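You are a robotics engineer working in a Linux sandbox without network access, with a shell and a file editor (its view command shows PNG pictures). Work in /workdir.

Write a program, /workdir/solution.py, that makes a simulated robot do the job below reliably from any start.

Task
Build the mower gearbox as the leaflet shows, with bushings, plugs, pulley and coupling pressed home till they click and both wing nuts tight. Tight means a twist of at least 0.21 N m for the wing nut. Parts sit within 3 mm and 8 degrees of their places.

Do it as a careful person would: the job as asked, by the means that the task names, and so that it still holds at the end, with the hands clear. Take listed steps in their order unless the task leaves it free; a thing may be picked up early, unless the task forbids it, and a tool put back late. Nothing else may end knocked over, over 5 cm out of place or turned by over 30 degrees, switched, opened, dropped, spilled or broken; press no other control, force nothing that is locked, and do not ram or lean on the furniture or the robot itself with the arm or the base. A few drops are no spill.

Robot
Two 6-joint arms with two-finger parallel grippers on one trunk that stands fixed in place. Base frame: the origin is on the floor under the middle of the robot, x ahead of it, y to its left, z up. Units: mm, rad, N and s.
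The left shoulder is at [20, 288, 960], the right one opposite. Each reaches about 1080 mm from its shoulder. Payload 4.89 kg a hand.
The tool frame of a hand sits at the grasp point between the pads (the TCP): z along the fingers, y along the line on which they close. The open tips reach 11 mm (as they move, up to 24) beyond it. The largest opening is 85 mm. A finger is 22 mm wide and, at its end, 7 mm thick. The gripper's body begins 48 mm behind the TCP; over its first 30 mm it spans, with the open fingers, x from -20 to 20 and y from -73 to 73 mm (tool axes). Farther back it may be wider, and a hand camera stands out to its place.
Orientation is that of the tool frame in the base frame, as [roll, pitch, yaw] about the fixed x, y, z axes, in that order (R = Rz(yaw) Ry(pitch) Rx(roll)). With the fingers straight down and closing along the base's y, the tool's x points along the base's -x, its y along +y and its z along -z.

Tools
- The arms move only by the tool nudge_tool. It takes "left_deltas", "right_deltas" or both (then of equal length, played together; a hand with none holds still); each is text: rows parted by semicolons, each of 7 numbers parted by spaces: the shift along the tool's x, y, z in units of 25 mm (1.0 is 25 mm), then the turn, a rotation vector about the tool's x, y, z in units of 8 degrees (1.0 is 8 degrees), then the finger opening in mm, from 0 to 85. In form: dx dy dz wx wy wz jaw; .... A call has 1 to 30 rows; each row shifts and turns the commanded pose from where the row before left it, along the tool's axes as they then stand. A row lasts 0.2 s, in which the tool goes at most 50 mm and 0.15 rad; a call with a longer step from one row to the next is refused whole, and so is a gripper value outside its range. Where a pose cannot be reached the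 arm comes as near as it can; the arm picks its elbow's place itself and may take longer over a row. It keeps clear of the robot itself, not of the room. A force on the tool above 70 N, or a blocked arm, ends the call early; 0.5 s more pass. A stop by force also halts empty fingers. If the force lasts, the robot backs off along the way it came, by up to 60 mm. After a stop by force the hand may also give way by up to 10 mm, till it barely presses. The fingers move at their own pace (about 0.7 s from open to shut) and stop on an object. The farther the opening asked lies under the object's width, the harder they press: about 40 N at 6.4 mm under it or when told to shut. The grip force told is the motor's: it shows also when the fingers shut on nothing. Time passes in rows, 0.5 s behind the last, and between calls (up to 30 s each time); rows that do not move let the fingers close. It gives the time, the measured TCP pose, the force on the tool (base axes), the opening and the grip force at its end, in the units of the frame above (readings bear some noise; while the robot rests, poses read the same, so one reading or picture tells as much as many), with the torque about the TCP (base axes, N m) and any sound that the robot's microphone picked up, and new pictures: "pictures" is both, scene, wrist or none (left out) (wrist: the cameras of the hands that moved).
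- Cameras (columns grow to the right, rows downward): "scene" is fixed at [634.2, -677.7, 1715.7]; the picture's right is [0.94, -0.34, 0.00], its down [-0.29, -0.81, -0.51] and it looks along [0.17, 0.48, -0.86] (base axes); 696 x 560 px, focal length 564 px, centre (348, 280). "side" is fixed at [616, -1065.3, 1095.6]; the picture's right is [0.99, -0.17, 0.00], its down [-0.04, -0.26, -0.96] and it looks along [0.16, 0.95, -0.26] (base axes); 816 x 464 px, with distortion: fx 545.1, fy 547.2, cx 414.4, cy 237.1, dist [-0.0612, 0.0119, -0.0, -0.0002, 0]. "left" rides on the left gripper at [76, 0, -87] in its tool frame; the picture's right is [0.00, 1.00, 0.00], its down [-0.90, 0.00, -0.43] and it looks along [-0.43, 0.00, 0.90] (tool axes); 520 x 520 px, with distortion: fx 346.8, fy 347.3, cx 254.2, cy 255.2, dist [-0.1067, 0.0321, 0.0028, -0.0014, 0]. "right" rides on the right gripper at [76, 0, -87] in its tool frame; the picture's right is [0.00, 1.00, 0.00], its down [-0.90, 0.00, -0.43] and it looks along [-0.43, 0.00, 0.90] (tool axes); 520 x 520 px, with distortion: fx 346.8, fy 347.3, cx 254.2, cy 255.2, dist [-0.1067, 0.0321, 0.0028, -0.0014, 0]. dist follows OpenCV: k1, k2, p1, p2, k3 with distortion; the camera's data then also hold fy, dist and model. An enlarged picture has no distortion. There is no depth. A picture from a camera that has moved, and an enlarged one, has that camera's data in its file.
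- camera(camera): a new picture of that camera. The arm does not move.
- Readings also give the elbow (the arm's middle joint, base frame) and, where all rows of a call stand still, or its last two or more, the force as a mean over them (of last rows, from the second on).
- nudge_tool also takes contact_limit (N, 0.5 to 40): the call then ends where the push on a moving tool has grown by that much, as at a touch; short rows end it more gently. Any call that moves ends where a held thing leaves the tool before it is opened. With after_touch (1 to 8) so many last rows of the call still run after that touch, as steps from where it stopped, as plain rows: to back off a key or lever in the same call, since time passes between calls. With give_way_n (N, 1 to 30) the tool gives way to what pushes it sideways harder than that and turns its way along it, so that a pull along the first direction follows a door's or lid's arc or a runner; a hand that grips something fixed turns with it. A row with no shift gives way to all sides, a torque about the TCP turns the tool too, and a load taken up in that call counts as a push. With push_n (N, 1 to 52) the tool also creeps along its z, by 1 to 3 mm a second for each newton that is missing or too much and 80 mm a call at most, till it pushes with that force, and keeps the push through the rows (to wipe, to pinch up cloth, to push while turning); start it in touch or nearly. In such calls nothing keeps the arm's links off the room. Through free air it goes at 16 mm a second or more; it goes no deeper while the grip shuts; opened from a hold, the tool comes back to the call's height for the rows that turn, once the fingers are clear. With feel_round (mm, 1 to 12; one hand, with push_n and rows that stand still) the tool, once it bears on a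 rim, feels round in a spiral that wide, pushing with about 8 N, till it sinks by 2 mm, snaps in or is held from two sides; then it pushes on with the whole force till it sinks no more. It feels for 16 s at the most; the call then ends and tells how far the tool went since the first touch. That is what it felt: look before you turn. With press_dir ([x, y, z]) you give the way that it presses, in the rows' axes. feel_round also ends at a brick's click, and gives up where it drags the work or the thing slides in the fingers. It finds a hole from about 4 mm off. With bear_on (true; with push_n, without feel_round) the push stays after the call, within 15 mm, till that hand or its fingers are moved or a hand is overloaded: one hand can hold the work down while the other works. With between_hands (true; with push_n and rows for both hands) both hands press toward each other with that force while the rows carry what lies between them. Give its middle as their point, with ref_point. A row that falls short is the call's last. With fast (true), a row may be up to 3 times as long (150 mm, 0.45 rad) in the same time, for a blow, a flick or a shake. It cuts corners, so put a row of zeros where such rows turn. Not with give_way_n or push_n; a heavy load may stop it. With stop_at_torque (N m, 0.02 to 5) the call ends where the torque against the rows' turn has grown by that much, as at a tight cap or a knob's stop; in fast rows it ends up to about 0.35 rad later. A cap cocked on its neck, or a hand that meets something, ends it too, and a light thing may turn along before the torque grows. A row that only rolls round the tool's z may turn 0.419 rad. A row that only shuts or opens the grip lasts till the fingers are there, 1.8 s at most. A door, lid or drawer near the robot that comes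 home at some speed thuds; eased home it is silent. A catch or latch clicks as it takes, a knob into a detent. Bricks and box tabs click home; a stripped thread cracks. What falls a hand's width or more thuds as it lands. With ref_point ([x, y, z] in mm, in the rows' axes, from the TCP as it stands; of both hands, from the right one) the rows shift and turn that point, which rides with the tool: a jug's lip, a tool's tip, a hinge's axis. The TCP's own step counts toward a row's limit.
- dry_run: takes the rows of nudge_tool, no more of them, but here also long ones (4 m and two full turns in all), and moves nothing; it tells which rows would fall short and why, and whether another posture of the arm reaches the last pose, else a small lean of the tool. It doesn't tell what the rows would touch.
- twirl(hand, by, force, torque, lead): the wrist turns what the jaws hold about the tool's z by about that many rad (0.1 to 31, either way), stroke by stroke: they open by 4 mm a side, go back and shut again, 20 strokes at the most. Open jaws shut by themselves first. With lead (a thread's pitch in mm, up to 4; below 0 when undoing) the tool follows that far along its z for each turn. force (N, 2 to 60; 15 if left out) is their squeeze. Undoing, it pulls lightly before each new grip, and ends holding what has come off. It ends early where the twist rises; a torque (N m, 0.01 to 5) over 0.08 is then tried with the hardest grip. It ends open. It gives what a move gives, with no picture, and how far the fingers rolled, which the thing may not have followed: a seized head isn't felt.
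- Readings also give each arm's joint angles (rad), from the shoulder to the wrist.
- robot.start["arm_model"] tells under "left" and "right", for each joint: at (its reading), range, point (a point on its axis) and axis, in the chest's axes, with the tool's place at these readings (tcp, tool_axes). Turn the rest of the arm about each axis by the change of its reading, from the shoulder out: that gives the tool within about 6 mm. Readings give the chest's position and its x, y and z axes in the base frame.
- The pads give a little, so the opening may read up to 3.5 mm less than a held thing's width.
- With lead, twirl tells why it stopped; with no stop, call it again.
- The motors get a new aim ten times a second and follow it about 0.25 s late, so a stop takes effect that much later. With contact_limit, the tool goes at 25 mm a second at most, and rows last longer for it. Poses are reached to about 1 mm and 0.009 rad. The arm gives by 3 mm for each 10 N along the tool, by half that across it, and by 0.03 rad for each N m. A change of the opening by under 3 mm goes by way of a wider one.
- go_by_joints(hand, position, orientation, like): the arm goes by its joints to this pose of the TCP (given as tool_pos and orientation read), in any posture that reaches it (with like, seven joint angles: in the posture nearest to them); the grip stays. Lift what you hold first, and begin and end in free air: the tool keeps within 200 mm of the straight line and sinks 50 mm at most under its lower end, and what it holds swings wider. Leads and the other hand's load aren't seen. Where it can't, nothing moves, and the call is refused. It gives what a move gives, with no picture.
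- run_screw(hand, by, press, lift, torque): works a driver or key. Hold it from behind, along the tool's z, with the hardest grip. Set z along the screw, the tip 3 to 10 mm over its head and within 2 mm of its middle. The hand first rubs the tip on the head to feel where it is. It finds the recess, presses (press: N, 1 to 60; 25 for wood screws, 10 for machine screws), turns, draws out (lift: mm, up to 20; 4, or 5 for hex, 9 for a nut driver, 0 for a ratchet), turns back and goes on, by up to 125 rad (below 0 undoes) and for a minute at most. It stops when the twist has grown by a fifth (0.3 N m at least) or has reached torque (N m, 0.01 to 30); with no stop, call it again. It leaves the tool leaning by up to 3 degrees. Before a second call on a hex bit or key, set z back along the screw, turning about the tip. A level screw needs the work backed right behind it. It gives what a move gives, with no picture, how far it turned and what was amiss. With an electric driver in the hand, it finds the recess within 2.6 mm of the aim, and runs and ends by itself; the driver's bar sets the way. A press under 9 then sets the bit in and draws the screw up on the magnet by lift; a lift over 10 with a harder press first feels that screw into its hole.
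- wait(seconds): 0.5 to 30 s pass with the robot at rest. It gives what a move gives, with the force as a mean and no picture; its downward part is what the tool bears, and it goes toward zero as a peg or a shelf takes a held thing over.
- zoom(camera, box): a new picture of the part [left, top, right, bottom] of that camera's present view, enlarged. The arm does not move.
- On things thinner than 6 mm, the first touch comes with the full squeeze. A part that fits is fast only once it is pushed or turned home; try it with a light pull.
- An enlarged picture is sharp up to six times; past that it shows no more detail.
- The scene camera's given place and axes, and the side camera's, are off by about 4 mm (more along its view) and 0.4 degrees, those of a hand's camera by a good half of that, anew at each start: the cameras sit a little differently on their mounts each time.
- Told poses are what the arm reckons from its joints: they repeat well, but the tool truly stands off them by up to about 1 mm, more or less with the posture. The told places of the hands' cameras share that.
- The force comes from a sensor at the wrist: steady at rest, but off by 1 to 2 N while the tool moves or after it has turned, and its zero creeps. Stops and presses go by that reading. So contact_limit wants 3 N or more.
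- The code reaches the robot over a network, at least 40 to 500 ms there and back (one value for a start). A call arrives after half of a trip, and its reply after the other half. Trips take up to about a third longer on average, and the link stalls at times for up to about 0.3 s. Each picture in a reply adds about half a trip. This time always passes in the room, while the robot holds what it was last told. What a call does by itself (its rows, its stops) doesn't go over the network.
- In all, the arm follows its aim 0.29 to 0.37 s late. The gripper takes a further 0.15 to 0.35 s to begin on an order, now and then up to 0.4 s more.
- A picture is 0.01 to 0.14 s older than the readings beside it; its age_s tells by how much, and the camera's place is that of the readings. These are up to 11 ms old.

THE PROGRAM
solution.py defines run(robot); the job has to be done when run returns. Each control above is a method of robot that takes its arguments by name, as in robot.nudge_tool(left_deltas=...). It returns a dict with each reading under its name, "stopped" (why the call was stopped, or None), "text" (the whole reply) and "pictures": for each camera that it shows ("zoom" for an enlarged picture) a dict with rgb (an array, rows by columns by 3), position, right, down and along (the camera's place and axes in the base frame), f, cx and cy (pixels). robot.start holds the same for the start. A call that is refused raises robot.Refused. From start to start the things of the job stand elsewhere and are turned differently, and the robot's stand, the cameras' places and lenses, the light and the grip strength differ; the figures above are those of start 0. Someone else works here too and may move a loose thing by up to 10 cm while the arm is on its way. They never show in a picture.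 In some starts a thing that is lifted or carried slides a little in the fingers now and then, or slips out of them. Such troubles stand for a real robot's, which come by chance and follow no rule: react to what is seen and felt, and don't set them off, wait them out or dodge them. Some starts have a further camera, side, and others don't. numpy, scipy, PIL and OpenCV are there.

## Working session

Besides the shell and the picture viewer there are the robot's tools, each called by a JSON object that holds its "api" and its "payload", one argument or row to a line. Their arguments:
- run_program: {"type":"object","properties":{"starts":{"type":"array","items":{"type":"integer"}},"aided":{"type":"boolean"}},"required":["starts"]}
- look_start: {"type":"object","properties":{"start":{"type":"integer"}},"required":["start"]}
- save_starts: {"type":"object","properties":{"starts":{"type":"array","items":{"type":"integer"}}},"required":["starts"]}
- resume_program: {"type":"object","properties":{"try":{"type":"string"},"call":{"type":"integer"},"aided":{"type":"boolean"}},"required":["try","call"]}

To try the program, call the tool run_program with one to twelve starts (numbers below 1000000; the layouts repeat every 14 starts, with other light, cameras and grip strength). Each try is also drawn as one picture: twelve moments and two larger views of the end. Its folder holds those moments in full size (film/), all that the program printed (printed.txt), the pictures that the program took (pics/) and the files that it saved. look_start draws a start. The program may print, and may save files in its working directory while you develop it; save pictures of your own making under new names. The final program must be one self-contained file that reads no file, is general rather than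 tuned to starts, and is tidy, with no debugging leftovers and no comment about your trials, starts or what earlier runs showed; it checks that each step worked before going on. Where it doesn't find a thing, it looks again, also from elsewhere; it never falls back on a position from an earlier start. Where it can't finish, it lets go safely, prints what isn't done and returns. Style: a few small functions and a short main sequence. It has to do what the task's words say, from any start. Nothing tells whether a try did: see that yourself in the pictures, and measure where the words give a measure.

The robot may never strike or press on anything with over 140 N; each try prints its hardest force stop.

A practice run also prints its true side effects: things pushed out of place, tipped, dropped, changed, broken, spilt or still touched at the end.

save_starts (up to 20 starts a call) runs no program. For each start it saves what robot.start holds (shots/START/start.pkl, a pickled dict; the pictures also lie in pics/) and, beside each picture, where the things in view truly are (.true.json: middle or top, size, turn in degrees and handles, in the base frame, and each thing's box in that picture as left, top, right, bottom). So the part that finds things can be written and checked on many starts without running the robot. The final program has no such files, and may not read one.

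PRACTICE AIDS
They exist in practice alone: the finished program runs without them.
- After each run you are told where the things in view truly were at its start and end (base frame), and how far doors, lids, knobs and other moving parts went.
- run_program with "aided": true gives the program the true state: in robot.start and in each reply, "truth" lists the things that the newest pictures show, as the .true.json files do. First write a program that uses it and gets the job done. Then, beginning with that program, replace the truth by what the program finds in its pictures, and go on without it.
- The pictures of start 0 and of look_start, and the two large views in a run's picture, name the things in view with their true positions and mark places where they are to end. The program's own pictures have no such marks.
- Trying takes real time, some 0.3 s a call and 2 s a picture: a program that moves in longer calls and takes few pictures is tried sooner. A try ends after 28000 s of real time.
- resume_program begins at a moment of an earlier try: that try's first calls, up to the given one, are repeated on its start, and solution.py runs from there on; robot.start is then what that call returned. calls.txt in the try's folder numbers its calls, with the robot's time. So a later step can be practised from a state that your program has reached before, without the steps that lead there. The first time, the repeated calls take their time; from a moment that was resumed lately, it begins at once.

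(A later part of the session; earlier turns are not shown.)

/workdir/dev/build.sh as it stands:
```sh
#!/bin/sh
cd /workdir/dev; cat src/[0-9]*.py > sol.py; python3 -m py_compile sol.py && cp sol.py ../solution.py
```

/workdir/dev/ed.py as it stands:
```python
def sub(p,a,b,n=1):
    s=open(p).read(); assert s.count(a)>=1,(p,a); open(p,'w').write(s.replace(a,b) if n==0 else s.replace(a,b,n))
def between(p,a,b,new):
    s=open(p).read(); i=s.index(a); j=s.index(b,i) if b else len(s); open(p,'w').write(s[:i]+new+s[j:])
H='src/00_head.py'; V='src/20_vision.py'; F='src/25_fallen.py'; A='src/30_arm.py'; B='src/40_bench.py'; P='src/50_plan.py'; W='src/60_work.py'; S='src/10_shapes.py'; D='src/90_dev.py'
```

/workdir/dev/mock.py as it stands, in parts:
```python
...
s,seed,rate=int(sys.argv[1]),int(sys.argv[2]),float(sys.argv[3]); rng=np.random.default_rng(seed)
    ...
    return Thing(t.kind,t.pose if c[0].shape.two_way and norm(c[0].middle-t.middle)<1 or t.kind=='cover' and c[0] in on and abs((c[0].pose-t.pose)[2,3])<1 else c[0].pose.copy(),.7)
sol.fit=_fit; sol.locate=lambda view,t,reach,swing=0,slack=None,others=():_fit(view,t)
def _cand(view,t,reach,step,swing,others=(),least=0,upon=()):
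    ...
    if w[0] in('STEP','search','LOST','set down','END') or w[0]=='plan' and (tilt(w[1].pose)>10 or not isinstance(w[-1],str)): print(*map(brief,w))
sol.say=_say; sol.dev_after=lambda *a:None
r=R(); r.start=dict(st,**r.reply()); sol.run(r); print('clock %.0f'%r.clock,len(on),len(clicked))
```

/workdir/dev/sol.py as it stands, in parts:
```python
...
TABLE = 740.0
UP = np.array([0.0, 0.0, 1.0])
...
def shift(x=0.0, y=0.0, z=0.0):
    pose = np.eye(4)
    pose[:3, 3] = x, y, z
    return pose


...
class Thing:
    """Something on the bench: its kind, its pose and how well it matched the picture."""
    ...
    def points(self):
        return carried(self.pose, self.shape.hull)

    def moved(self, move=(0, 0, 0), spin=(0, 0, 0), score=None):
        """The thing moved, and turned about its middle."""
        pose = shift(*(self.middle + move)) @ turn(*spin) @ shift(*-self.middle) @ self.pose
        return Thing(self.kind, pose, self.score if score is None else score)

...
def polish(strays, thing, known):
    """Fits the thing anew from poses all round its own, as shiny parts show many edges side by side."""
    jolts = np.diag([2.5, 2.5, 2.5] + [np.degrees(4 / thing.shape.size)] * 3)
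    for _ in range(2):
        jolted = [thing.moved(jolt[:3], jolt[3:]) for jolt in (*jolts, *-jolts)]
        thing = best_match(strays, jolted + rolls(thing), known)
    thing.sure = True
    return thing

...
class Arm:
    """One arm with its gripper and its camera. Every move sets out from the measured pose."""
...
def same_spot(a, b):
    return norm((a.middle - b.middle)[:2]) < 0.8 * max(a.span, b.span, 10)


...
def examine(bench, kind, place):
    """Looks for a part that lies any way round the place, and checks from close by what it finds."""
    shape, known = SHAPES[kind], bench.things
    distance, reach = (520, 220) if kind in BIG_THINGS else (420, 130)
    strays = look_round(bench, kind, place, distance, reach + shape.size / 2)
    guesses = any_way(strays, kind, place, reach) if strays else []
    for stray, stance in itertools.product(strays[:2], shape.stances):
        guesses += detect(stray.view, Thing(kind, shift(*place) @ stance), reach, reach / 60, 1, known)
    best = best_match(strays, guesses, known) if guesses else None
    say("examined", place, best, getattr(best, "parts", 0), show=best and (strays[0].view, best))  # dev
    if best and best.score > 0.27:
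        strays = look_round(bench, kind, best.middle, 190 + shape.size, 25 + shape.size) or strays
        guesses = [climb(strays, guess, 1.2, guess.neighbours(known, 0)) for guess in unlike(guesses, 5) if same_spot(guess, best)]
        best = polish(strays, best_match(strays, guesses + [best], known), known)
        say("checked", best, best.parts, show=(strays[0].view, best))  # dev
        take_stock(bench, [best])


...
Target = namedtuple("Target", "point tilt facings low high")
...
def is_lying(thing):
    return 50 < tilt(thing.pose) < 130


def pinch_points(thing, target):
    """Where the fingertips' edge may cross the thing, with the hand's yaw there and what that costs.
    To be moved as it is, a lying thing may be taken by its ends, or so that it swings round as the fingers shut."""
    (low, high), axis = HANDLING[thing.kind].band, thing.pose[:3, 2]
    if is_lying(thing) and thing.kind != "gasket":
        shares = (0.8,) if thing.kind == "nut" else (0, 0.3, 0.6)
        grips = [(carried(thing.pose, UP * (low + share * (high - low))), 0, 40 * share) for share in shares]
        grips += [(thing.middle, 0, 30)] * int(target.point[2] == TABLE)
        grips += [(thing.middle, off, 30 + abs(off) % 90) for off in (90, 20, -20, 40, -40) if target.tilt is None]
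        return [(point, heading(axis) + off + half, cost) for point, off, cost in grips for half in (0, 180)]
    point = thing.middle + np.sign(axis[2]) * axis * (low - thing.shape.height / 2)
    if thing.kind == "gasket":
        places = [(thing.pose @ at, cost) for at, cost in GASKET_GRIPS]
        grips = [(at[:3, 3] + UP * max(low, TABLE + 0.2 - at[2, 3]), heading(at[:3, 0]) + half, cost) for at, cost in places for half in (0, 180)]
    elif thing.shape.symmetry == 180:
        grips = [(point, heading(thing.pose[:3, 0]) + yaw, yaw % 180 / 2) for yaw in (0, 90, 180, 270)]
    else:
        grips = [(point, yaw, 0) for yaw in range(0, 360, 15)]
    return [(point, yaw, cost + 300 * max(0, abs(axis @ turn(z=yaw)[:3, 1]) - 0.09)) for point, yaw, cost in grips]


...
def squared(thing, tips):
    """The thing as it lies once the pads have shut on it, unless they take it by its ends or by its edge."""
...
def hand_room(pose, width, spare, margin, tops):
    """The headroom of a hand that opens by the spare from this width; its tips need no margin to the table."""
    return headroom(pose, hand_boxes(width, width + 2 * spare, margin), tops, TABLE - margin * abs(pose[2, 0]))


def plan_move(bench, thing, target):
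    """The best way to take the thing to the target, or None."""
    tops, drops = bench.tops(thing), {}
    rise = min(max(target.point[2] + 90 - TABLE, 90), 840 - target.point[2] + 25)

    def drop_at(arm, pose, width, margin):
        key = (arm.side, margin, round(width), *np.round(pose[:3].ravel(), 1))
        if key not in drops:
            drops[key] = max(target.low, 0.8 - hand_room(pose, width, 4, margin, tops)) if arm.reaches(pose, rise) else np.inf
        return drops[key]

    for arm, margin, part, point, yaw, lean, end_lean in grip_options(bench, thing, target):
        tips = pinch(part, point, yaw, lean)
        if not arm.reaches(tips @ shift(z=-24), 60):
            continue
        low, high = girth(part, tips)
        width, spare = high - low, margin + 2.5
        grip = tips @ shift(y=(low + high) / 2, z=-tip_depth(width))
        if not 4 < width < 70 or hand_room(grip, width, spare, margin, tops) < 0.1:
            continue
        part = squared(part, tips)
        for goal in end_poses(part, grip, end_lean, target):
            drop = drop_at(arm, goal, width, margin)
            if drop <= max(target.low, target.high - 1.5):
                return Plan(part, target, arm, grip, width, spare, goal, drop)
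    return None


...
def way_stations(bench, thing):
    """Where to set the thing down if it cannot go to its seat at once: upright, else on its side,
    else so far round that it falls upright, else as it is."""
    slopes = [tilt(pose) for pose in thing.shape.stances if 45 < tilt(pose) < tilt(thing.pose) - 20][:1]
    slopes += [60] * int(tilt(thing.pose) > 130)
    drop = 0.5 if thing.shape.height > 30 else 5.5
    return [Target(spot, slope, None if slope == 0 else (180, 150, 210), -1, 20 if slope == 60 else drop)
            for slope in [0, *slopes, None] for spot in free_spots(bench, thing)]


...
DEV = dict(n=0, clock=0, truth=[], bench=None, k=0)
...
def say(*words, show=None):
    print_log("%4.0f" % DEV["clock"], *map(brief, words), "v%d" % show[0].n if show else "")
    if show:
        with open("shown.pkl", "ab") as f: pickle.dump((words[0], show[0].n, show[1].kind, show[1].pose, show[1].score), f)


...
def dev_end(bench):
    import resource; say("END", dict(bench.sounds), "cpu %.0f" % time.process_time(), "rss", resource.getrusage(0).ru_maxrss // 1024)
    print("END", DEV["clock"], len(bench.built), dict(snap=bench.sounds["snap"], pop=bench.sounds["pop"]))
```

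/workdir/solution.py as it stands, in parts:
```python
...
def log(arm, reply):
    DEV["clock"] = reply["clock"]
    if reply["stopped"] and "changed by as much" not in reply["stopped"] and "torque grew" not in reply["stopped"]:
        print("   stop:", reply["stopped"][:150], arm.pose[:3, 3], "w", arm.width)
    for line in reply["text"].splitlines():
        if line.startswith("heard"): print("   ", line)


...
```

```bash
cd /workdir/dev; python3 - <<'E'
from ed import *
sub(P,'''        grips += [(thing.middle, off, 30 + abs(off) % 90) for off in (90, 20, -20, 40, -40) if target.tilt is None]
''','''        if target.tilt is None:
            grips += [(thing.middle, off, 30 + abs(off)) for off in (20, -20, 40, -40)]
            grips += [(thing.middle + aside * np.cross(axis, UP), 90, 40 + abs(aside)) for aside in (0, 7, -7)]
''')
sub(P,'''        if not 4 < width < 70 or hand_room(grip, width, spare, margin, tops) < 0.1:
            continue
        part = squared(part, tips)
''','''        lift = max(0, 0.1 - hand_room(grip, width, spare, margin, tops)) if 4 < width < 70 else np.inf
        if lift > 2 * is_lying(part):
            continue
        part, grip = squared(part, tips), shift(z=lift) @ grip
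''')
sub(P,'''    drop = 0.5 if thing.shape.height > 30 else 5.5
    return [Target(spot, slope, None if slope == 0 else (180, 150, 210), -1, 20 if slope == 60 else drop)
''','''    drops = {0: 0.5 if thing.shape.height > 40 else 5.5, 60: 20}
    return [Target(spot, slope, None if slope == 0 else (180, 150, 210), -1, drops.get(slope, 4))
''')
sub(F,'''    thing.sure = True
''','''    thing = thing.moved(UP * max(0, TABLE - thing.points()[:, 2].min()))
    thing.sure = True
''')
sub(B,'say("checked", best, best.parts,','say("checked", best,')
E
cat src/[0-9]*.py > sol.py; sed -i 's/th=Thing(c\[.kind.\],L\[i\]); kind/th=Thing(c["kind"],L[i]); th=th.moved(UP*max(0,TABLE-th.points()[:,2].min())); kind/' t21.py; export OMP_NUM_THREADS=1 OPENBLAS_NUM_THREADS=1; time timeout 570 python3 t21.py pin | sort -k2,2 -k1,1n;  (timeout 280 python3 t9.py bushing spacer nut pin &  timeout 280 python3 t9.py plug pulley coupling gear; wait)
```

```text
0 pin t90 [ 890. -125.  754.] -0>-0! w10 t90/45>-45 w10 d-1 6s
4 pin t90 [ 825. -196.  745.] 45>-45! w10 d-1 1s
9 pin t30 [841. -74. 786.] -5>25 w11 d-1 0s
12 pin t0 [ 902. -235.  773.] -0>-0 w10 d-1 0s
18 pin t31 [830. -60. 786.] -10>21 w10 d-1 0s
21 pin t30 [ 820. -115.  786.] 20>-10 w11 d-1 0s
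25 pin t92 [839. -85. 779.] -40>48! w10 d-1 0s
27 pin t91 [ 991. -235.  746.] 10>10 w66 t91/45>-46 w10 d-1 4s
33 pin t30 [822. -64. 786.] -5>25 w11 d-1 0s
36 pin t90 [ 913. -157.  745.] -0>-0 w66 t90/45>-45 w10 d-1 6s
40 pin t90 [839. -51. 779.] 45>-45 w10 d-1 0s
41 pin t0 [ 877. -268.  773.] -0>-0 w10 d-1 0s
48 pin t31 [821. -64. 786.] -0>31 w11 d-1 0s
53 pin t90 [836. -64. 778.] -40>50 w10 d-1 0s
57 pin t91 [1000. -227.  745.] 10>10 w66 t91/45>-46 w10 d-1 3s
58 pin t90 [ 854. -145.  779.] 15>15! w66 t90/45>-45 w10 d-1 13s
bushing t80 18s -45>35 w24 d12 | -60>20 w24 d12 | 45>-35 w24 d12 | 10>10 w24 t80/-60>20 w24 d12 | 10>10 w23 t80/-60>20 w24 d12 | -50>30 w24 d12
plug t90 21s -45>45 w16 d2 | -55>35 w16 d2 | 45>-45 w16 d2 | 10>10 w16 t90/-55>35 w16 d2 | 10>10 w15 t90/-55>35 w16 d2 | 45>-45 w16 d2
bushing t180 51s -65>35 w18 t80/-60>20 w24 d12 | -65>35 w18 t80/-60>20 w24 d12 | -65>35 w18 t80/-60>20 w24 d12 | -65>35 w18 t80/-60>20 w24 d12 | -65>35 w18 t80/-60>20 w24 d12 | -65>35 w18 t80/-60>20 w24 d12
spacer t90 6s -40>50 w18 d16 | -40>50 w18 d16 | -40>50 w18 d16 | 45>-45 w18 d17 | 10>10 w11 t90/-35>55 w18 d17 | 45>-45 w18 d17
nut t90 3s -40>50 w32 d4 | -40>50 w32 d7 | 45>-45 w32 d6 | 10>10 w32 t90/45>-45 w32 d4 | 10>10 w18 t90/45>-45 w32 d4 | 45>-45 w32 d6
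nut t90 3s -40>50 w32 d4 | -40>50 w32 d7 | 45>-45 w32 d6 | 10>10 w32 t90/45>-45 w32 d4 | 10>10 w19 t90/45>-45 w32 d4 | 45>-45 w32 d6
nut t115 9s -15>10 w32 t90/45>-45 w32 d8 | -55>60! w32 d8 | -55>60! w32 d8 | 10>35 w32 t90/45>-45 w32 d8 | 10>10 w21 t115/-55>60! w32 d8 | 20>-5 w32 t90/45>-45 w32 d8
nut t121 8s -15>16 w14 t90/45>-45 w14 d4 | -60>61 w14 d6 | -60>61 w14 d6 | 10>41! w14 t90/45>-45 w14 d4 | 10>10 w26 t180/-60>30 w14 t90/45>-45 w14 d4 | 20>-11 w14 t90/45>-45 w14 d4
plug t180 80s -65>25 w15 t90/-55>35 w16 d2 | -65>25 w16 t90/-55>35 w16 d2 | -65>25 w15 t90/-55>35 w16 d2 | -65>25 w16 t90/-55>35 w16 d2 | -65>25 w16 t90/-55>35 w16 d2 | -65>25 w16 t90/-55>35 w16 d2
pin t90 5s -40>50 w10 d-1 | -40>50 w10 d-1 | -40>50 w10 d-1 | 45>-45 w10 d-1 | 20>20 w16 t90/45>-45 w10 d-1 | 45>-45 w10 d-1
pulley t90 5s -40>50 w50 d3 | 50>-40 w50 d3 | 50>-40 w50 d3 | 15>15 w50 t90/50>-40 w50 d3 | 10>10 w27 t90/50>-40 w50 d3 | 50>-40 w50 d3
pulley t180 45s -60>30 w50 t90/50>-40 w50 d3 | -60>30 w50 t90/50>-40 w50 d3 | -60>30 w50 t90/50>-40 w50 d3 | -60>30 w50 t90/50>-40 w50 d3 | -60>30 w50 t90/50>-40 w50 d3 | -60>30 w50 t90/50>-40 w50 d3
coupling t90 4s -40>50 w26 d8 | -40>50 w26 d8 | 45>-45 w26 d8 | 15>15 w26 t90/45>-45 w26 d8 | 10>10 w31 t90/45>-45 w26 d8 | 45>-45 w26 d8
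coupling t180 37s -60>30 w26 t90/45>-45 w26 d8 | -60>30 w26 t90/45>-45 w26 d8 | -60>30 w26 t90/45>-45 w26 d8 | -60>30 w26 t90/45>-45 w26 d8 | -60>30 w26 t90/45>-45 w26 d8 | -60>30 w26 t90/45>-45 w26 d8
gear t180 19s -65>55 w55 t60/35>-25 w55 d0 | -65>55 w55 t60/35>-25 w55 d0 | -65>55 w55 t60/35>-25 w55 d0 | -65>55 w55 t60/35>-25 w55 d0 | -65>55 w55 t60/35>-25 w55 d0 | -65>55 w55 t60/35>-25 w55 d0
real	0m25.510s
user	0m37.565s
sys	0m0.200s
```

```bash
cd /workdir/dev; cat > inject.py <<'E'


# ---- practice only: let go of the load somewhere on the way, to exercise the recovery
RNG = np.random.default_rng(int(abs(time.time() * 1000) % 1e9) + __import__("os").getpid())
plain_send, plain_install, RATE = Arm.send, install, 0.3


def dropping_send(self, rows, **options):
    if self.held and DEV.get("drop") and len(rows) > 8 and not options:
        DEV["drop"] = False
        k = int(len(rows) * RNG.uniform(0.1, 0.85))
        say("DROP", self.held.kind, k, len(rows))
        rows = [list(r) for r in rows[:k + 3]] + [[0] * 7 for _ in range(7)]
        for r in rows[k:k + 5]: r[6] = min(85, self.width + 14)
        held, self.held = self.held, None
        plain_send(self, rows)
        self.held = held
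        return plain_send(self, [[0] * 7])
    return plain_send(self, rows, **options)


def install(bench, step):
    DEV["drop"] = RNG.random() < RATE * {"bushing": 0.5}.get(step.kind, 1)
    if DEV["drop"]: DEV["drops"] = DEV.get("drops", []) + [step.kind]
    plain_install(bench, step)


Arm.send = dropping_send
E
python3 - <<'E'
from ed import *
sub('mock.py',"sol.fit=_fit;","""class _S:
    def __init__(s,view,*a): s.view=view
sol.Strays=_S; sol.climb=lambda strays,t,*a:t
sol.any_way=lambda strays,kind,place,reach:[Thing(o.kind,o.pose.copy(),.6) for o in W if o.kind==kind and o not in on and norm((o.middle-place)[:2])<reach and not any(same_spot(o,k) for k in DEV['bench'].loose)]
sol.best_match=lambda strays,g,known:Thing(g[0].kind,g[0].pose,g[0].score)
sol.fit=_fit;""")
sub('mock.py',"sol.dev_after=lambda *a:None","sol.log=lambda *a:None")
sub(D,'''print("END", DEV["clock"],''','''print("END", DEV["clock"], DEV.get("drops"),''')
E
cat src/[0-9]*.py > sol.py; export OMP_NUM_THREADS=1 OPENBLAS_NUM_THREADS=1; (timeout 500 python3 mock.py 101 1 0.3 > /tmp/m1.txt 2>&1 & timeout 500 python3 mock.py 105 2 0.3 > /tmp/m2.txt 2>&1; wait); tail -n 22 /tmp/m1.txt | cut -c1-170; tail -n 12 /tmp/m2.txt | cut -c1-170
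```

```text
plan plug(933.5 45.6 748.0 y180 t90 s0.70) left [-0.4 10.0] [-0.0 10.0] (15.97 6.50 -1) [682.8 -43.8 740.0]
set down plug(690.1 -43.8 754.5 y90 t90 s1.00)
plan plug(690.1 -43.8 748.0 y90 t90 s1.00) left [-180.0 -55.0] [-105.0 35.0] (15.97 6.50 1.73) seat
plan plug(690.1 -43.8 748.0 y95 t90 s0.70) left [-180.0 -55.0] [-105.0 35.0] (15.97 6.50 1.73) seat
  ## slip plug(730.1 24.9 740.0 y157 t0 s1.00)
LOST plug(816.8 -32.2 853.0 y-110 t6 s1.00)
search plug [816.6 -32.9 860.3]
  ## slip plug(701.7 52.9 748.0 y-94 t90 s1.00)
LOST plug(730.1 24.9 752.6 y157 t0 s1.00)
search plug [730.1 24.9 759.9]
plan plug(706.7 52.9 748.0 y-94 t90 s0.70) left [-94.3 -65.0] [-90.0 25.0] (15.97 4.00 2.38) seat
plan plug(701.7 52.9 748.0 y-94 t90 s0.70) left [-94.3 -55.0] [-90.0 35.0] (15.97 6.50 1.80) seat
STEP plug
STEP pulley
STEP coupling
  ## slip coupling(847.1 -214.7 740.0 y-8 t0 s1.00)
LOST coupling(827.4 -160.2 854.0 y145 t0 s1.00)
search coupling [827.4 -160.2 869.5]
  ## high
END {'heard': 15, 'snap': 10, 'pop': 2} cpu 83 rss 201
END 0 None 20 {'snap': 10, 'pop': 2}
clock 1115 20 8
STEP nut
STEP plug
STEP plug
  ## moved plug(906.4 -443.0 740.0 y-98 t0 s1.00)
search plug [864.9 -447.9 747.3]
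  ## moved plug(900.9 -494.4 740.0 y-131 t0 s1.00)
search plug [911.4 -443.0 747.3]
STEP pulley
STEP coupling
END {'heard': 12, 'snap': 9, 'pop': 1} cpu 84 rss 204
END 0 None 20 {'snap': 9, 'pop': 1}
clock 1630 20 8
```

```bash
cd /workdir/dev
cp -r src src_035; cat src/[0-9]*.py inject.py > ../solution.py; python3 -m py_compile ../solution.py && echo ok; df -h /workdir | tail -1
```

```text
ok
/dev/vda        252G  3.8G   78G   5% /
```

{"api": "run_program", "payload": {
  "starts": [400,401,402,403,404,405,406,407,408,409],
  "aided": true
}}

```text
start 400: the program ran to its end; ended at 1999 s after 858 calls; force stops 0; side effects: none; picture: runs/035_start400/film.png
truly, at the start (base frame, mm): pinion shaft middle [740.0, -461.0, 782.0], turned 93.0 degrees; output gear shaft middle [915.0, -151.0, 782.0], turned 162.0 degrees; axle pin middle [860.0, -402.0, 779.0], turned -88.0 degrees; double gear middle [663.0, -79.0, 750.0], turned -92.0 degrees; spacer ring middle [972.0, -73.0, 745.0], turned -2.0 degrees; axle pin middle [862.0, -446.0, 779.0], turned -88.0 degrees; double gear middle [1097.0, -342.0, 750.0], turned -27.0 degrees; spacer ring middle [677.0, -251.0, 745.0], turned -80.0 degrees; fiber gasket middle [933.0, 247.0, 755.0], turned -85.0 degrees; gearbox cover middle [777.0, 274.0, 764.0], turned -93.0 degrees; flanged bushing middle [663.0, 278.0, 750.0], turned -89.0 degrees; flanged bushing middle [960.0, 50.0, 750.0], turned -177.0 degrees; flanged bushing middle [728.0, -69.0, 750.0], turned -56.0 degrees; flanged bushing middle [755.0, -230.0, 750.0], turned 173.0 degrees; wing nut middle [751.0, -316.0, 749.0], turned -88.0 degrees; grease plug middle [652.0, 104.0, 747.0], turned -32.0 degrees
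truly, at the end (base frame, mm): pinion shaft middle [830.0, 10.0, 798.0], turned 93.0 degrees; output gear shaft middle [830.0, -111.0, 798.0], turned 165.0 degrees; axle pin middle [830.0, -30.0, 789.0], turned -86.0 degrees; double gear middle [830.0, -30.0, 788.0], turned -89.0 degrees; spacer ring middle [830.0, -70.0, 783.0], turned 0.0 degrees; axle pin middle [830.0, -70.0, 789.0], turned -104.0 degrees; double gear middle [830.0, -70.0, 799.0], turned -2.0 degrees; spacer ring middle [830.0, -30.0, 804.0], turned 168.0 degrees; fiber gasket middle [830.0, -51.0, 781.0], turned -90.0 degrees; gearbox cover middle [830.0, -50.0, 805.0], turned -90.0 degrees; flanged bushing middle [830.0, -111.0, 767.0], turned -88.0 degrees; flanged bushing middle [830.0, -30.0, 767.0], turned -153.0 degrees; flanged bushing middle [830.0, 10.0, 767.0], turned -52.0 degrees; flanged bushing middle [830.0, -71.0, 767.0], turned -116.0 degrees; wing nut middle [790.0, -50.0, 825.0], turned 11.0 degrees; grease plug middle [830.0, -70.0, 831.0], turned -31.0 degrees
Trying again: the nut is not on its seat.
Trying again: the nut is not on its seat.
Trying again: the plug is not on its seat.
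END 1991.0 ['bushing', 'pin', 'spacer', 'cover', 'nut', 'plug'] 20 {'snap': 8, 'pop': 0}

start 401: the program ran to its end; ended at 3763 s after 1534 calls; force stops 0; side effects: none; picture: runs/035_start401/film.png
truly, at the start (base frame, mm): pinion shaft middle [863.0, -225.0, 782.0], turned -132.0 degrees; output gear shaft middle [764.0, -378.0, 782.0], turned 142.0 degrees; axle pin middle [996.0, -351.0, 779.0], turned -112.0 degrees; double gear middle [715.0, -533.0, 750.0], turned -118.0 degrees; spacer ring middle [757.0, -190.0, 745.0], turned -86.0 degrees; axle pin middle [979.0, -392.0, 779.0], turned -112.0 degrees; double gear middle [676.0, -222.0, 750.0], turned 159.0 degrees; spacer ring middle [646.0, 22.0, 745.0], turned -160.0 degrees; fiber gasket middle [932.0, 252.0, 755.0], turned -90.0 degrees; gearbox cover middle [728.0, 234.0, 764.0], turned 52.0 degrees; flanged bushing middle [978.0, 105.0, 750.0], turned 167.0 degrees; flanged bushing middle [947.0, -135.0, 750.0], turned 70.0 degrees; flanged bushing middle [735.0, -304.0, 750.0], turned -125.0 degrees; flanged bushing middle [954.0, -51.0, 750.0], turned -161.0 degrees; wing nut middle [684.0, -34.0, 749.0], turned -56.0 degrees; grease plug middle [639.0, -16.0, 747.0], turned 120.0 degrees
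truly, at the end (base frame, mm): pinion shaft middle [830.0, 10.0, 798.0], turned 141.0 degrees; output gear shaft middle [830.0, -111.0, 798.0], turned -148.0 degrees; axle pin middle [830.0, -30.0, 789.0], turned -115.0 degrees; double gear middle [830.0, -71.0, 799.0], turned -117.0 degrees; spacer ring middle [830.0, -71.0, 783.0], turned -53.0 degrees; axle pin middle [830.0, -70.0, 789.0], turned -112.0 degrees; double gear middle [830.0, -30.0, 788.0], turned 77.0 degrees; spacer ring middle [830.0, -30.0, 804.0], turned -161.0 degrees; fiber gasket middle [830.0, -50.0, 781.0], turned -90.0 degrees; gearbox cover middle [830.0, -50.0, 805.0], turned 90.0 degrees; flanged bushing middle [830.0, -71.0, 767.0], turned 150.0 degrees; flanged bushing middle [830.0, -30.0, 767.0], turned 66.0 degrees; flanged bushing middle [830.0, -111.0, 767.0], turned -118.0 degrees; flanged bushing middle [830.0, 10.0, 767.0], turned -180.0 degrees; wing nut middle [790.0, -50.0, 825.0], turned -87.0 degrees; grease plug middle [687.0, -42.0, 747.0], turned 176.0 degrees
Trying again: the pinion is not on its seat.
Trying again: the wing nut does not get tight.
Trying again: the nut is not on its seat.
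Trying again: the wing nut was not gripped.
Trying again: the plug does not go in.
Trying again: the plug does not go in.
Trying again: the plug does not go in.
Trying again: the plug does not go in.
Trying again: the plug does not go in.
Trying again: the plug does not go in.
Trying again: the plug does not go in.
Stopped: the plug could not be seated. Not done: plug, pulley, coupling.
END 3743.8 ['pinion', 'output', 'nut', 'plug', 'plug'] 17 {'snap': 5, 'pop': 0}

start 402: the program ran to its end; ended at 1717 s after 590 calls; force stops 0; side effects: none; picture: runs/035_start402/film.png
truly, at the start (base frame, mm): pinion shaft middle [1087.0, -415.0, 782.0], turned 2.0 degrees; output gear shaft middle [831.0, -373.0, 782.0], turned -20.0 degrees; axle pin middle [969.0, -277.0, 779.0], turned -83.0 degrees; double gear middle [725.0, -160.0, 750.0], turned 142.0 degrees; spacer ring middle [961.0, -39.0, 745.0], turned -37.0 degrees; axle pin middle [974.0, -321.0, 779.0], turned -83.0 degrees; double gear middle [960.0, -422.0, 750.0], turned 158.0 degrees; spacer ring middle [629.0, -35.0, 745.0], turned 125.0 degrees; fiber gasket middle [933.0, 213.0, 755.0], turned -83.0 degrees; gearbox cover middle [757.0, 284.0, 764.0], turned 76.0 degrees; flanged bushing middle [828.0, -289.0, 750.0], turned 91.0 degrees; flanged bushing middle [870.0, -217.0, 750.0], turned -140.0 degrees; flanged bushing middle [718.0, 104.0, 750.0], turned 99.0 degrees; flanged bushing middle [665.0, -272.0, 750.0], turned 77.0 degrees; wing nut middle [678.0, -58.0, 749.0], turned 178.0 degrees; grease plug middle [765.0, 121.0, 747.0], turned 132.0 degrees
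truly, at the end (base frame, mm): pinion shaft middle [830.0, 10.0, 798.0], turned 77.0 degrees; output gear shaft middle [830.0, -111.0, 798.0], turned -14.0 degrees; axle pin middle [830.0, -30.0, 789.0], turned -87.0 degrees; double gear middle [830.0, -30.0, 788.0], turned 81.0 degrees; spacer ring middle [830.0, -70.0, 783.0], turned -61.0 degrees; axle pin middle [830.0, -71.0, 789.0], turned -83.0 degrees; double gear middle [830.0, -70.0, 799.0], turned -67.0 degrees; spacer ring middle [830.0, -30.0, 804.0], turned -145.0 degrees; fiber gasket middle [830.0, -50.0, 781.0], turned 89.0 degrees; gearbox cover middle [850.0, -51.0, 830.0], turned 90.0 degrees; flanged bushing middle [830.0, -71.0, 767.0], turned 77.0 degrees; flanged bushing middle [830.0, -30.0, 767.0], turned -132.0 degrees; flanged bushing middle [830.0, 10.0, 767.0], turned 102.0 degrees; flanged bushing middle [830.0, -111.0, 767.0], turned 77.0 degrees; wing nut middle [678.0, -58.0, 749.0], turned 178.0 degrees; grease plug middle [738.0, 136.0, 747.0], turned 162.0 degrees
Trying again: the pinion is not on its seat.
Trying again: the spacer is not on its seat.
Trying again: the cover is not on its seat.
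Trying again: the cover is not on its seat.
Trying again: the cover is not on its seat.
Stopped: the cover could not be seated. Not done: cover, nut, nut, plug, plug, pulley, coupling.
END 1708.6 ['pinion', 'gear', 'spacer', 'gasket', 'cover'] 14 {'snap': 9, 'pop': 5}

start 403: the program ran to its end; ended at 2367 s after 646 calls; force stops 0; side effects: none; picture: runs/035_start403/film.png
truly, at the start (base frame, mm): pinion shaft middle [715.0, -386.0, 782.0], turned -101.0 degrees; output gear shaft middle [969.0, -284.0, 782.0], turned -86.0 degrees; axle pin middle [925.0, -429.0, 779.0], turned -89.0 degrees; double gear middle [949.0, -72.0, 750.0], turned 135.0 degrees; spacer ring middle [634.0, -403.0, 745.0], turned -41.0 degrees; axle pin middle [926.0, -472.0, 779.0], turned -89.0 degrees; double gear middle [804.0, -468.0, 750.0], turned 180.0 degrees; spacer ring middle [667.0, -535.0, 745.0], turned -161.0 degrees; fiber gasket middle [937.0, 206.0, 755.0], turned -98.0 degrees; gearbox cover middle [759.0, 255.0, 764.0], turned -88.0 degrees; flanged bushing middle [687.0, 0.0, 750.0], turned 169.0 degrees; flanged bushing middle [747.0, -252.0, 750.0], turned 57.0 degrees; flanged bushing middle [946.0, 16.0, 750.0], turned -66.0 degrees; flanged bushing middle [954.0, -157.0, 750.0], turned 172.0 degrees; wing nut middle [719.0, -308.0, 749.0], turned -157.0 degrees; grease plug middle [657.0, 155.0, 747.0], turned -105.0 degrees
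truly, at the end (base frame, mm): pinion shaft middle [830.0, 10.0, 798.0], turned -107.0 degrees; output gear shaft middle [969.0, -284.0, 782.0], turned -86.0 degrees; axle pin middle [830.0, -30.0, 789.0], turned -87.0 degrees; double gear middle [830.0, -30.0, 788.0], turned 28.0 degrees; spacer ring middle [830.0, -71.0, 783.0], turned 11.0 degrees; axle pin middle [830.0, -71.0, 789.0], turned -89.0 degrees; double gear middle [800.0, -262.0, 750.0], turned 5.0 degrees; spacer ring middle [667.0, -535.0, 745.0], turned -161.0 degrees; fiber gasket middle [937.0, 206.0, 755.0], turned -98.0 degrees; gearbox cover middle [759.0, 255.0, 764.0], turned -88.0 degrees; flanged bushing middle [830.0, -30.0, 767.0], turned 173.0 degrees; flanged bushing middle [830.0, -111.0, 767.0], turned 55.0 degrees; flanged bushing middle [830.0, 10.0, 767.0], turned -58.0 degrees; flanged bushing middle [830.0, -71.0, 767.0], turned 166.0 degrees; wing nut middle [719.0, -308.0, 749.0], turned -157.0 degrees; grease plug middle [657.0, 155.0, 747.0], turned -105.0 degrees
Trying again: the gear is not on its seat.
Stopped: no gear was found. Not done: gear, spacer, output, gasket, cover, nut, nut, plug, plug, pulley, coupling.
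END 2357.2 ['pinion', 'spacer', 'gear'] 9 {'snap': 4, 'pop': 0}

start 404: the program ran to its end; ended at 1562 s after 736 calls; force stops 0; side effects: none; picture: runs/035_start404/film.png
truly, at the start (base frame, mm): pinion shaft middle [657.0, -15.0, 782.0], turned -54.0 degrees; output gear shaft middle [692.0, -218.0, 782.0], turned 65.0 degrees; axle pin middle [944.0, -351.0, 779.0], turned -89.0 degrees; double gear middle [820.0, -220.0, 750.0], turned -89.0 degrees; spacer ring middle [723.0, -405.0, 745.0], turned 133.0 degrees; axle pin middle [945.0, -395.0, 779.0], turned -89.0 degrees; double gear middle [754.0, -573.0, 750.0], turned -140.0 degrees; spacer ring middle [849.0, -277.0, 745.0], turned -48.0 degrees; fiber gasket middle [924.0, 232.0, 755.0], turned -93.0 degrees; gearbox cover middle [745.0, 191.0, 764.0], turned -85.0 degrees; flanged bushing middle [640.0, 130.0, 750.0], turned 42.0 degrees; flanged bushing middle [648.0, 201.0, 750.0], turned 73.0 degrees; flanged bushing middle [940.0, 6.0, 750.0], turned 11.0 degrees; flanged bushing middle [833.0, -447.0, 750.0], turned 160.0 degrees; wing nut middle [748.0, -119.0, 749.0], turned 94.0 degrees; grease plug middle [942.0, 85.0, 747.0], turned -112.0 degrees
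truly, at the end (base frame, mm): pinion shaft middle [830.0, 10.0, 798.0], turned -54.0 degrees; output gear shaft middle [830.0, -111.0, 798.0], turned 66.0 degrees; axle pin middle [830.0, -30.0, 789.0], turned -89.0 degrees; double gear middle [829.0, -30.0, 788.0], turned 177.0 degrees; spacer ring middle [830.0, -30.0, 804.0], turned 134.0 degrees; axle pin middle [830.0, -70.0, 789.0], turned -89.0 degrees; double gear middle [830.0, -71.0, 799.0], turned -141.0 degrees; spacer ring middle [830.0, -71.0, 783.0], turned -43.0 degrees; fiber gasket middle [830.0, -51.0, 781.0], turned -90.0 degrees; gearbox cover middle [829.0, -50.0, 805.0], turned 90.0 degrees; flanged bushing middle [830.0, -30.0, 767.0], turned 40.0 degrees; flanged bushing middle [830.0, -71.0, 767.0], turned 57.0 degrees; flanged bushing middle [830.0, 10.0, 767.0], turned 31.0 degrees; flanged bushing middle [830.0, -111.0, 767.0], turned 168.0 degrees; wing nut middle [790.0, -50.0, 825.0], turned 53.0 degrees; grease plug middle [829.0, -71.0, 831.0], turned -113.0 degrees
Trying again: the gear is not on its seat.
END 1553.9 ['gear', 'nut', 'plug'] 20 {'snap': 9, 'pop': 1}

start 405: the program ran to its end; ended at 1943 s after 871 calls; force stops 0; side effects: none; picture: runs/035_start405/film.png
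truly, at the start (base frame, mm): pinion shaft middle [907.0, -562.0, 782.0], turned 70.0 degrees; output gear shaft middle [963.0, -59.0, 782.0], turned -91.0 degrees; axle pin middle [910.0, -424.0, 779.0], turned -87.0 degrees; double gear middle [780.0, -332.0, 750.0], turned -135.0 degrees; spacer ring middle [763.0, -421.0, 745.0], turned 22.0 degrees; axle pin middle [912.0, -468.0, 779.0], turned -87.0 degrees; double gear middle [816.0, -483.0, 750.0], turned 82.0 degrees; spacer ring middle [964.0, -236.0, 745.0], turned 140.0 degrees; fiber gasket middle [948.0, 203.0, 755.0], turned -65.0 degrees; gearbox cover middle [725.0, 231.0, 764.0], turned 1.0 degrees; flanged bushing middle [713.0, -233.0, 750.0], turned -37.0 degrees; flanged bushing middle [712.0, -33.0, 750.0], turned 146.0 degrees; flanged bushing middle [714.0, -173.0, 750.0], turned -179.0 degrees; flanged bushing middle [746.0, 112.0, 750.0], turned -77.0 degrees; wing nut middle [633.0, -207.0, 749.0], turned 81.0 degrees; grease plug middle [804.0, 83.0, 747.0], turned 155.0 degrees
truly, at the end (base frame, mm): pinion shaft middle [830.0, -39.0, 798.0], turned 70.0 degrees; output gear shaft middle [830.0, -161.0, 798.0], turned -99.0 degrees; axle pin middle [830.0, -80.0, 789.0], turned -142.0 degrees; double gear middle [830.0, -80.0, 788.0], turned 175.0 degrees; spacer ring middle [830.0, -80.0, 804.0], turned 22.0 degrees; axle pin middle [830.0, -120.0, 789.0], turned 70.0 degrees; double gear middle [830.0, -120.0, 799.0], turned 75.0 degrees; spacer ring middle [830.0, -120.0, 783.0], turned 136.0 degrees; fiber gasket middle [829.0, -100.0, 781.0], turned -90.0 degrees; gearbox cover middle [830.0, -100.0, 805.0], turned 90.0 degrees; flanged bushing middle [830.0, -120.0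, 767.0], turned -40.0 degrees; flanged bushing middle [830.0, -39.0, 767.0], turned 143.0 degrees; flanged bushing middle [830.0, -80.0, 767.0], turned -178.0 degrees; flanged bushing middle [830.0, -161.0, 767.0], turned -74.0 degrees; wing nut middle [790.0, -100.0, 825.0], turned 166.0 degrees; grease plug middle [830.0, -80.0, 831.0], turned 155.0 degrees
Trying again: the nut is not on its seat.
END 1935.0 ['pin', 'pin', 'spacer', 'gear', 'cover', 'nut'] 20 {'snap': 9, 'pop': 1}

start 406: the program ran to its end; ended at 2611 s after 995 calls; force stops 0; side effects: none; picture: runs/035_start406/film.png
truly, at the start (base frame, mm): pinion shaft middle [965.0, -25.0, 782.0], turned -145.0 degrees; output gear shaft middle [958.0, -370.0, 782.0], turned 139.0 degrees; axle pin middle [915.0, -431.0, 779.0], turned -90.0 degrees; double gear middle [779.0, -401.0, 750.0], turned 22.0 degrees; spacer ring middle [639.0, -19.0, 745.0], turned -112.0 degrees; axle pin middle [915.0, -475.0, 779.0], turned -90.0 degrees; double gear middle [800.0, -530.0, 750.0], turned 114.0 degrees; spacer ring middle [736.0, -462.0, 745.0], turned -97.0 degrees; fiber gasket middle [918.0, 145.0, 755.0], turned -100.0 degrees; gearbox cover middle [715.0, 213.0, 764.0], turned -154.0 degrees; flanged bushing middle [716.0, -61.0, 750.0], turned 95.0 degrees; flanged bushing middle [683.0, -218.0, 750.0], turned -75.0 degrees; flanged bushing middle [804.0, -283.0, 750.0], turned -81.0 degrees; flanged bushing middle [720.0, 7.0, 750.0], turned 40.0 degrees; wing nut middle [1021.0, -455.0, 749.0], turned 49.0 degrees; grease plug middle [656.0, -66.0, 747.0], turned -103.0 degrees
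truly, at the end (base frame, mm): pinion shaft middle [830.0, -39.0, 798.0], turned 167.0 degrees; output gear shaft middle [830.0, -161.0, 798.0], turned 41.0 degrees; axle pin middle [830.0, -80.0, 789.0], turned -140.0 degrees; double gear middle [831.0, -79.0, 788.0], turned 29.0 degrees; spacer ring middle [830.0, -119.0, 782.0], turned -96.0 degrees; axle pin middle [830.0, -119.0, 789.0], turned -100.0 degrees; double gear middle [830.0, -119.0, 798.0], turned 88.0 degrees; spacer ring middle [831.0, -79.0, 804.0], turned -76.0 degrees; fiber gasket middle [844.0, -41.0, 783.0], turned -90.0 degrees; gearbox cover middle [726.0, 191.0, 764.0], turned -90.0 degrees; flanged bushing middle [830.0, -39.0, 767.0], turned 98.0 degrees; flanged bushing middle [830.0, -161.0, 767.0], turned -73.0 degrees; flanged bushing middle [830.0, -120.0, 766.0], turned -90.0 degrees; flanged bushing middle [830.0, -80.0, 767.0], turned 47.0 degrees; wing nut middle [1021.0, -455.0, 749.0], turned 49.0 degrees; grease plug middle [656.0, -66.0, 747.0], turned -103.0 degrees
Trying again: the pin is not on its seat.
Trying again: the cover does not go in.
Trying again: the cover does not go in.
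Trying again: the cover does not go in.
Trying again: the cover does not go in.
Trying again: the cover does not go in.
Trying again: the cover does not go in.
Trying again: the cover does not go in.
Trying again: the cover does not go in.
Stopped: the cover could not be seated. Not done: cover, nut, nut, plug, plug, pulley, coupling.
END 2585.4 ['bushing', 'pin', 'gear', 'spacer', 'output', 'gasket'] 13 {'snap': 29, 'pop': 26}

start 407: the program ran to its end; ended at 3579 s after 1212 calls; force stops 0; side effects: none; picture: runs/035_start407/film.png
truly, at the start (base frame, mm): pinion shaft middle [994.0, -160.0, 782.0], turned -55.0 degrees; output gear shaft middle [834.0, -430.0, 782.0], turned 11.0 degrees; axle pin middle [966.0, -374.0, 779.0], turned -93.0 degrees; double gear middle [941.0, 45.0, 750.0], turned 153.0 degrees; spacer ring middle [802.0, -323.0, 745.0], turned -144.0 degrees; axle pin middle [964.0, -418.0, 779.0], turned -93.0 degrees; double gear middle [727.0, -437.0, 750.0], turned -38.0 degrees; spacer ring middle [989.0, -104.0, 745.0], turned 171.0 degrees; fiber gasket middle [930.0, 205.0, 755.0], turned -88.0 degrees; gearbox cover middle [774.0, 359.0, 764.0], turned -92.0 degrees; flanged bushing middle [832.0, 128.0, 750.0], turned -101.0 degrees; flanged bushing middle [728.0, -87.0, 750.0], turned -10.0 degrees; flanged bushing middle [639.0, -241.0, 750.0], turned -58.0 degrees; flanged bushing middle [750.0, -213.0, 750.0], turned -159.0 degrees; wing nut middle [649.0, -52.0, 749.0], turned 114.0 degrees; grease plug middle [725.0, 68.0, 747.0], turned -71.0 degrees
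truly, at the end (base frame, mm): pinion shaft middle [830.0, 10.0, 798.0], turned 142.0 degrees; output gear shaft middle [830.0, -111.0, 798.0], turned 9.0 degrees; axle pin middle [830.0, -30.0, 789.0], turned -92.0 degrees; double gear middle [830.0, -30.0, 788.0], turned 114.0 degrees; spacer ring middle [830.0, -30.0, 804.0], turned -139.0 degrees; axle pin middle [830.0, -71.0, 789.0], turned -93.0 degrees; double gear middle [830.0, -70.0, 799.0], turned -15.0 degrees; spacer ring middle [830.0, -71.0, 783.0], turned 135.0 degrees; fiber gasket middle [830.0, -50.0, 781.0], turned -90.0 degrees; gearbox cover middle [830.0, -50.0, 805.0], turned 90.0 degrees; flanged bushing middle [830.0, 10.0, 767.0], turned -108.0 degrees; flanged bushing middle [830.0, -30.0, 767.0], turned -17.0 degrees; flanged bushing middle [830.0, -111.0, 767.0], turned -61.0 degrees; flanged bushing middle [830.0, -71.0, 767.0], turned -165.0 degrees; wing nut middle [790.0, -50.0, 825.0], turned 82.0 degrees; grease plug middle [830.0, -71.0, 831.0], turned 125.0 degrees
Trying again: the gear is not on its seat.
Trying again: the spacer is not on its seat.
Trying again: the cover does not go in.
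END 3570.8 ['bushing', 'pinion', 'pin', 'gear', 'spacer', 'gasket', 'cover', 'plug', 'pulley'] 20 {'snap': 11, 'pop': 3}

start 408: the program ran to its end; ended at 3687 s after 1178 calls; force stops 0; side effects: none; picture: runs/035_start408/film.png
truly, at the start (base frame, mm): pinion shaft middle [909.0, -286.0, 782.0], turned 135.0 degrees; output gear shaft middle [748.0, -180.0, 782.0], turned -65.0 degrees; axle pin middle [965.0, -481.0, 779.0], turned -90.0 degrees; double gear middle [765.0, -413.0, 750.0], turned -110.0 degrees; spacer ring middle [693.0, -511.0, 745.0], turned -129.0 degrees; axle pin middle [965.0, -525.0, 779.0], turned -90.0 degrees; double gear middle [779.0, -646.0, 750.0], turned -97.0 degrees; spacer ring middle [785.0, -72.0, 745.0], turned 78.0 degrees; fiber gasket middle [1009.0, 154.0, 755.0], turned -107.0 degrees; gearbox cover middle [826.0, 133.0, 764.0], turned -88.0 degrees; flanged bushing middle [991.0, -179.0, 750.0], turned -54.0 degrees; flanged bushing middle [714.0, -62.0, 750.0], turned 108.0 degrees; flanged bushing middle [835.0, -460.0, 750.0], turned 95.0 degrees; flanged bushing middle [698.0, -282.0, 750.0], turned 107.0 degrees; wing nut middle [838.0, -352.0, 749.0], turned 75.0 degrees; grease plug middle [987.0, -47.0, 747.0], turned 4.0 degrees
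truly, at the end (base frame, mm): pinion shaft middle [880.0, -90.0, 798.0], turned 141.0 degrees; output gear shaft middle [880.0, -211.0, 798.0], turned -64.0 degrees; axle pin middle [880.0, -130.0, 789.0], turned -90.0 degrees; double gear middle [880.0, -130.0, 788.0], turned -156.0 degrees; spacer ring middle [880.0, -130.0, 804.0], turned -128.0 degrees; axle pin middle [880.0, -170.0, 789.0], turned -90.0 degrees; double gear middle [880.0, -171.0, 799.0], turned 165.0 degrees; spacer ring middle [880.0, -170.0, 783.0], turned 102.0 degrees; fiber gasket middle [880.0, -151.0, 781.0], turned 90.0 degrees; gearbox cover middle [880.0, -150.0, 805.0], turned -90.0 degrees; flanged bushing middle [880.0, -90.0, 767.0], turned -34.0 degrees; flanged bushing middle [880.0, -130.0, 767.0], turned 112.0 degrees; flanged bushing middle [880.0, -211.0, 767.0], turned 89.0 degrees; flanged bushing middle [880.0, -171.0, 767.0], turned 109.0 degrees; wing nut middle [840.0, -150.0, 825.0], turned 16.0 degrees; grease plug middle [749.0, -116.0, 747.0], turned -83.0 degrees
Trying again: the gasket is not on its seat.
Stopped: the plug could not be picked up. Not done: plug, plug, pulley, coupling.
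END 3676.8 ['bushing', 'pinion', 'gear', 'output', 'gasket', 'nut'] 16 {'snap': 4, 'pop': 0}

start 409: the program ran to its end; ended at 1984 s after 953 calls; force stops 0; side effects: none; picture: runs/035_start409/film.png
truly, at the start (base frame, mm): pinion shaft middle [673.0, -89.0, 782.0], turned 33.0 degrees; output gear shaft middle [826.0, -335.0, 782.0], turned -7.0 degrees; axle pin middle [913.0, -422.0, 779.0], turned -99.0 degrees; double gear middle [780.0, -255.0, 750.0], turned -119.0 degrees; spacer ring middle [652.0, -420.0, 745.0], turned 34.0 degrees; axle pin middle [906.0, -465.0, 779.0], turned -99.0 degrees; double gear middle [680.0, -318.0, 750.0], turned -111.0 degrees; spacer ring middle [985.0, -71.0, 745.0], turned -53.0 degrees; fiber gasket middle [913.0, 225.0, 755.0], turned -84.0 degrees; gearbox cover middle [763.0, 275.0, 764.0], turned 75.0 degrees; flanged bushing middle [699.0, -3.0, 750.0], turned -16.0 degrees; flanged bushing middle [944.0, 63.0, 750.0], turned -117.0 degrees; flanged bushing middle [707.0, 89.0, 750.0], turned 50.0 degrees; flanged bushing middle [702.0, -200.0, 750.0], turned 18.0 degrees; wing nut middle [940.0, -215.0, 749.0], turned 127.0 degrees; grease plug middle [979.0, -6.0, 747.0], turned -23.0 degrees
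truly, at the end (base frame, mm): pinion shaft middle [830.0, 11.0, 798.0], turned 33.0 degrees; output gear shaft middle [830.0, -111.0, 798.0], turned -11.0 degrees; axle pin middle [830.0, -30.0, 789.0], turned -99.0 degrees; double gear middle [830.0, -30.0, 788.0], turned -128.0 degrees; spacer ring middle [830.0, -30.0, 804.0], turned 37.0 degrees; axle pin middle [830.0, -70.0, 789.0], turned -106.0 degrees; double gear middle [830.0, -71.0, 799.0], turned -102.0 degrees; spacer ring middle [830.0, -70.0, 783.0], turned -68.0 degrees; fiber gasket middle [830.0, -50.0, 781.0], turned 90.0 degrees; gearbox cover middle [830.0, -50.0, 805.0], turned -90.0 degrees; flanged bushing middle [830.0, -30.0, 767.0], turned -180.0 degrees; flanged bushing middle [830.0, 11.0, 767.0], turned -121.0 degrees; flanged bushing middle [830.0, -111.0, 767.0], turned 43.0 degrees; flanged bushing middle [830.0, -70.0, 767.0], turned 5.0 degrees; wing nut middle [870.0, -50.0, 825.0], turned 73.0 degrees; grease plug middle [830.0, -30.0, 831.0], turned -23.0 degrees
Trying again: the bushing does not go in.
END 1974.9 ['pin', 'nut', 'coupling'] 20 {'snap': 8, 'pop': 0}
```

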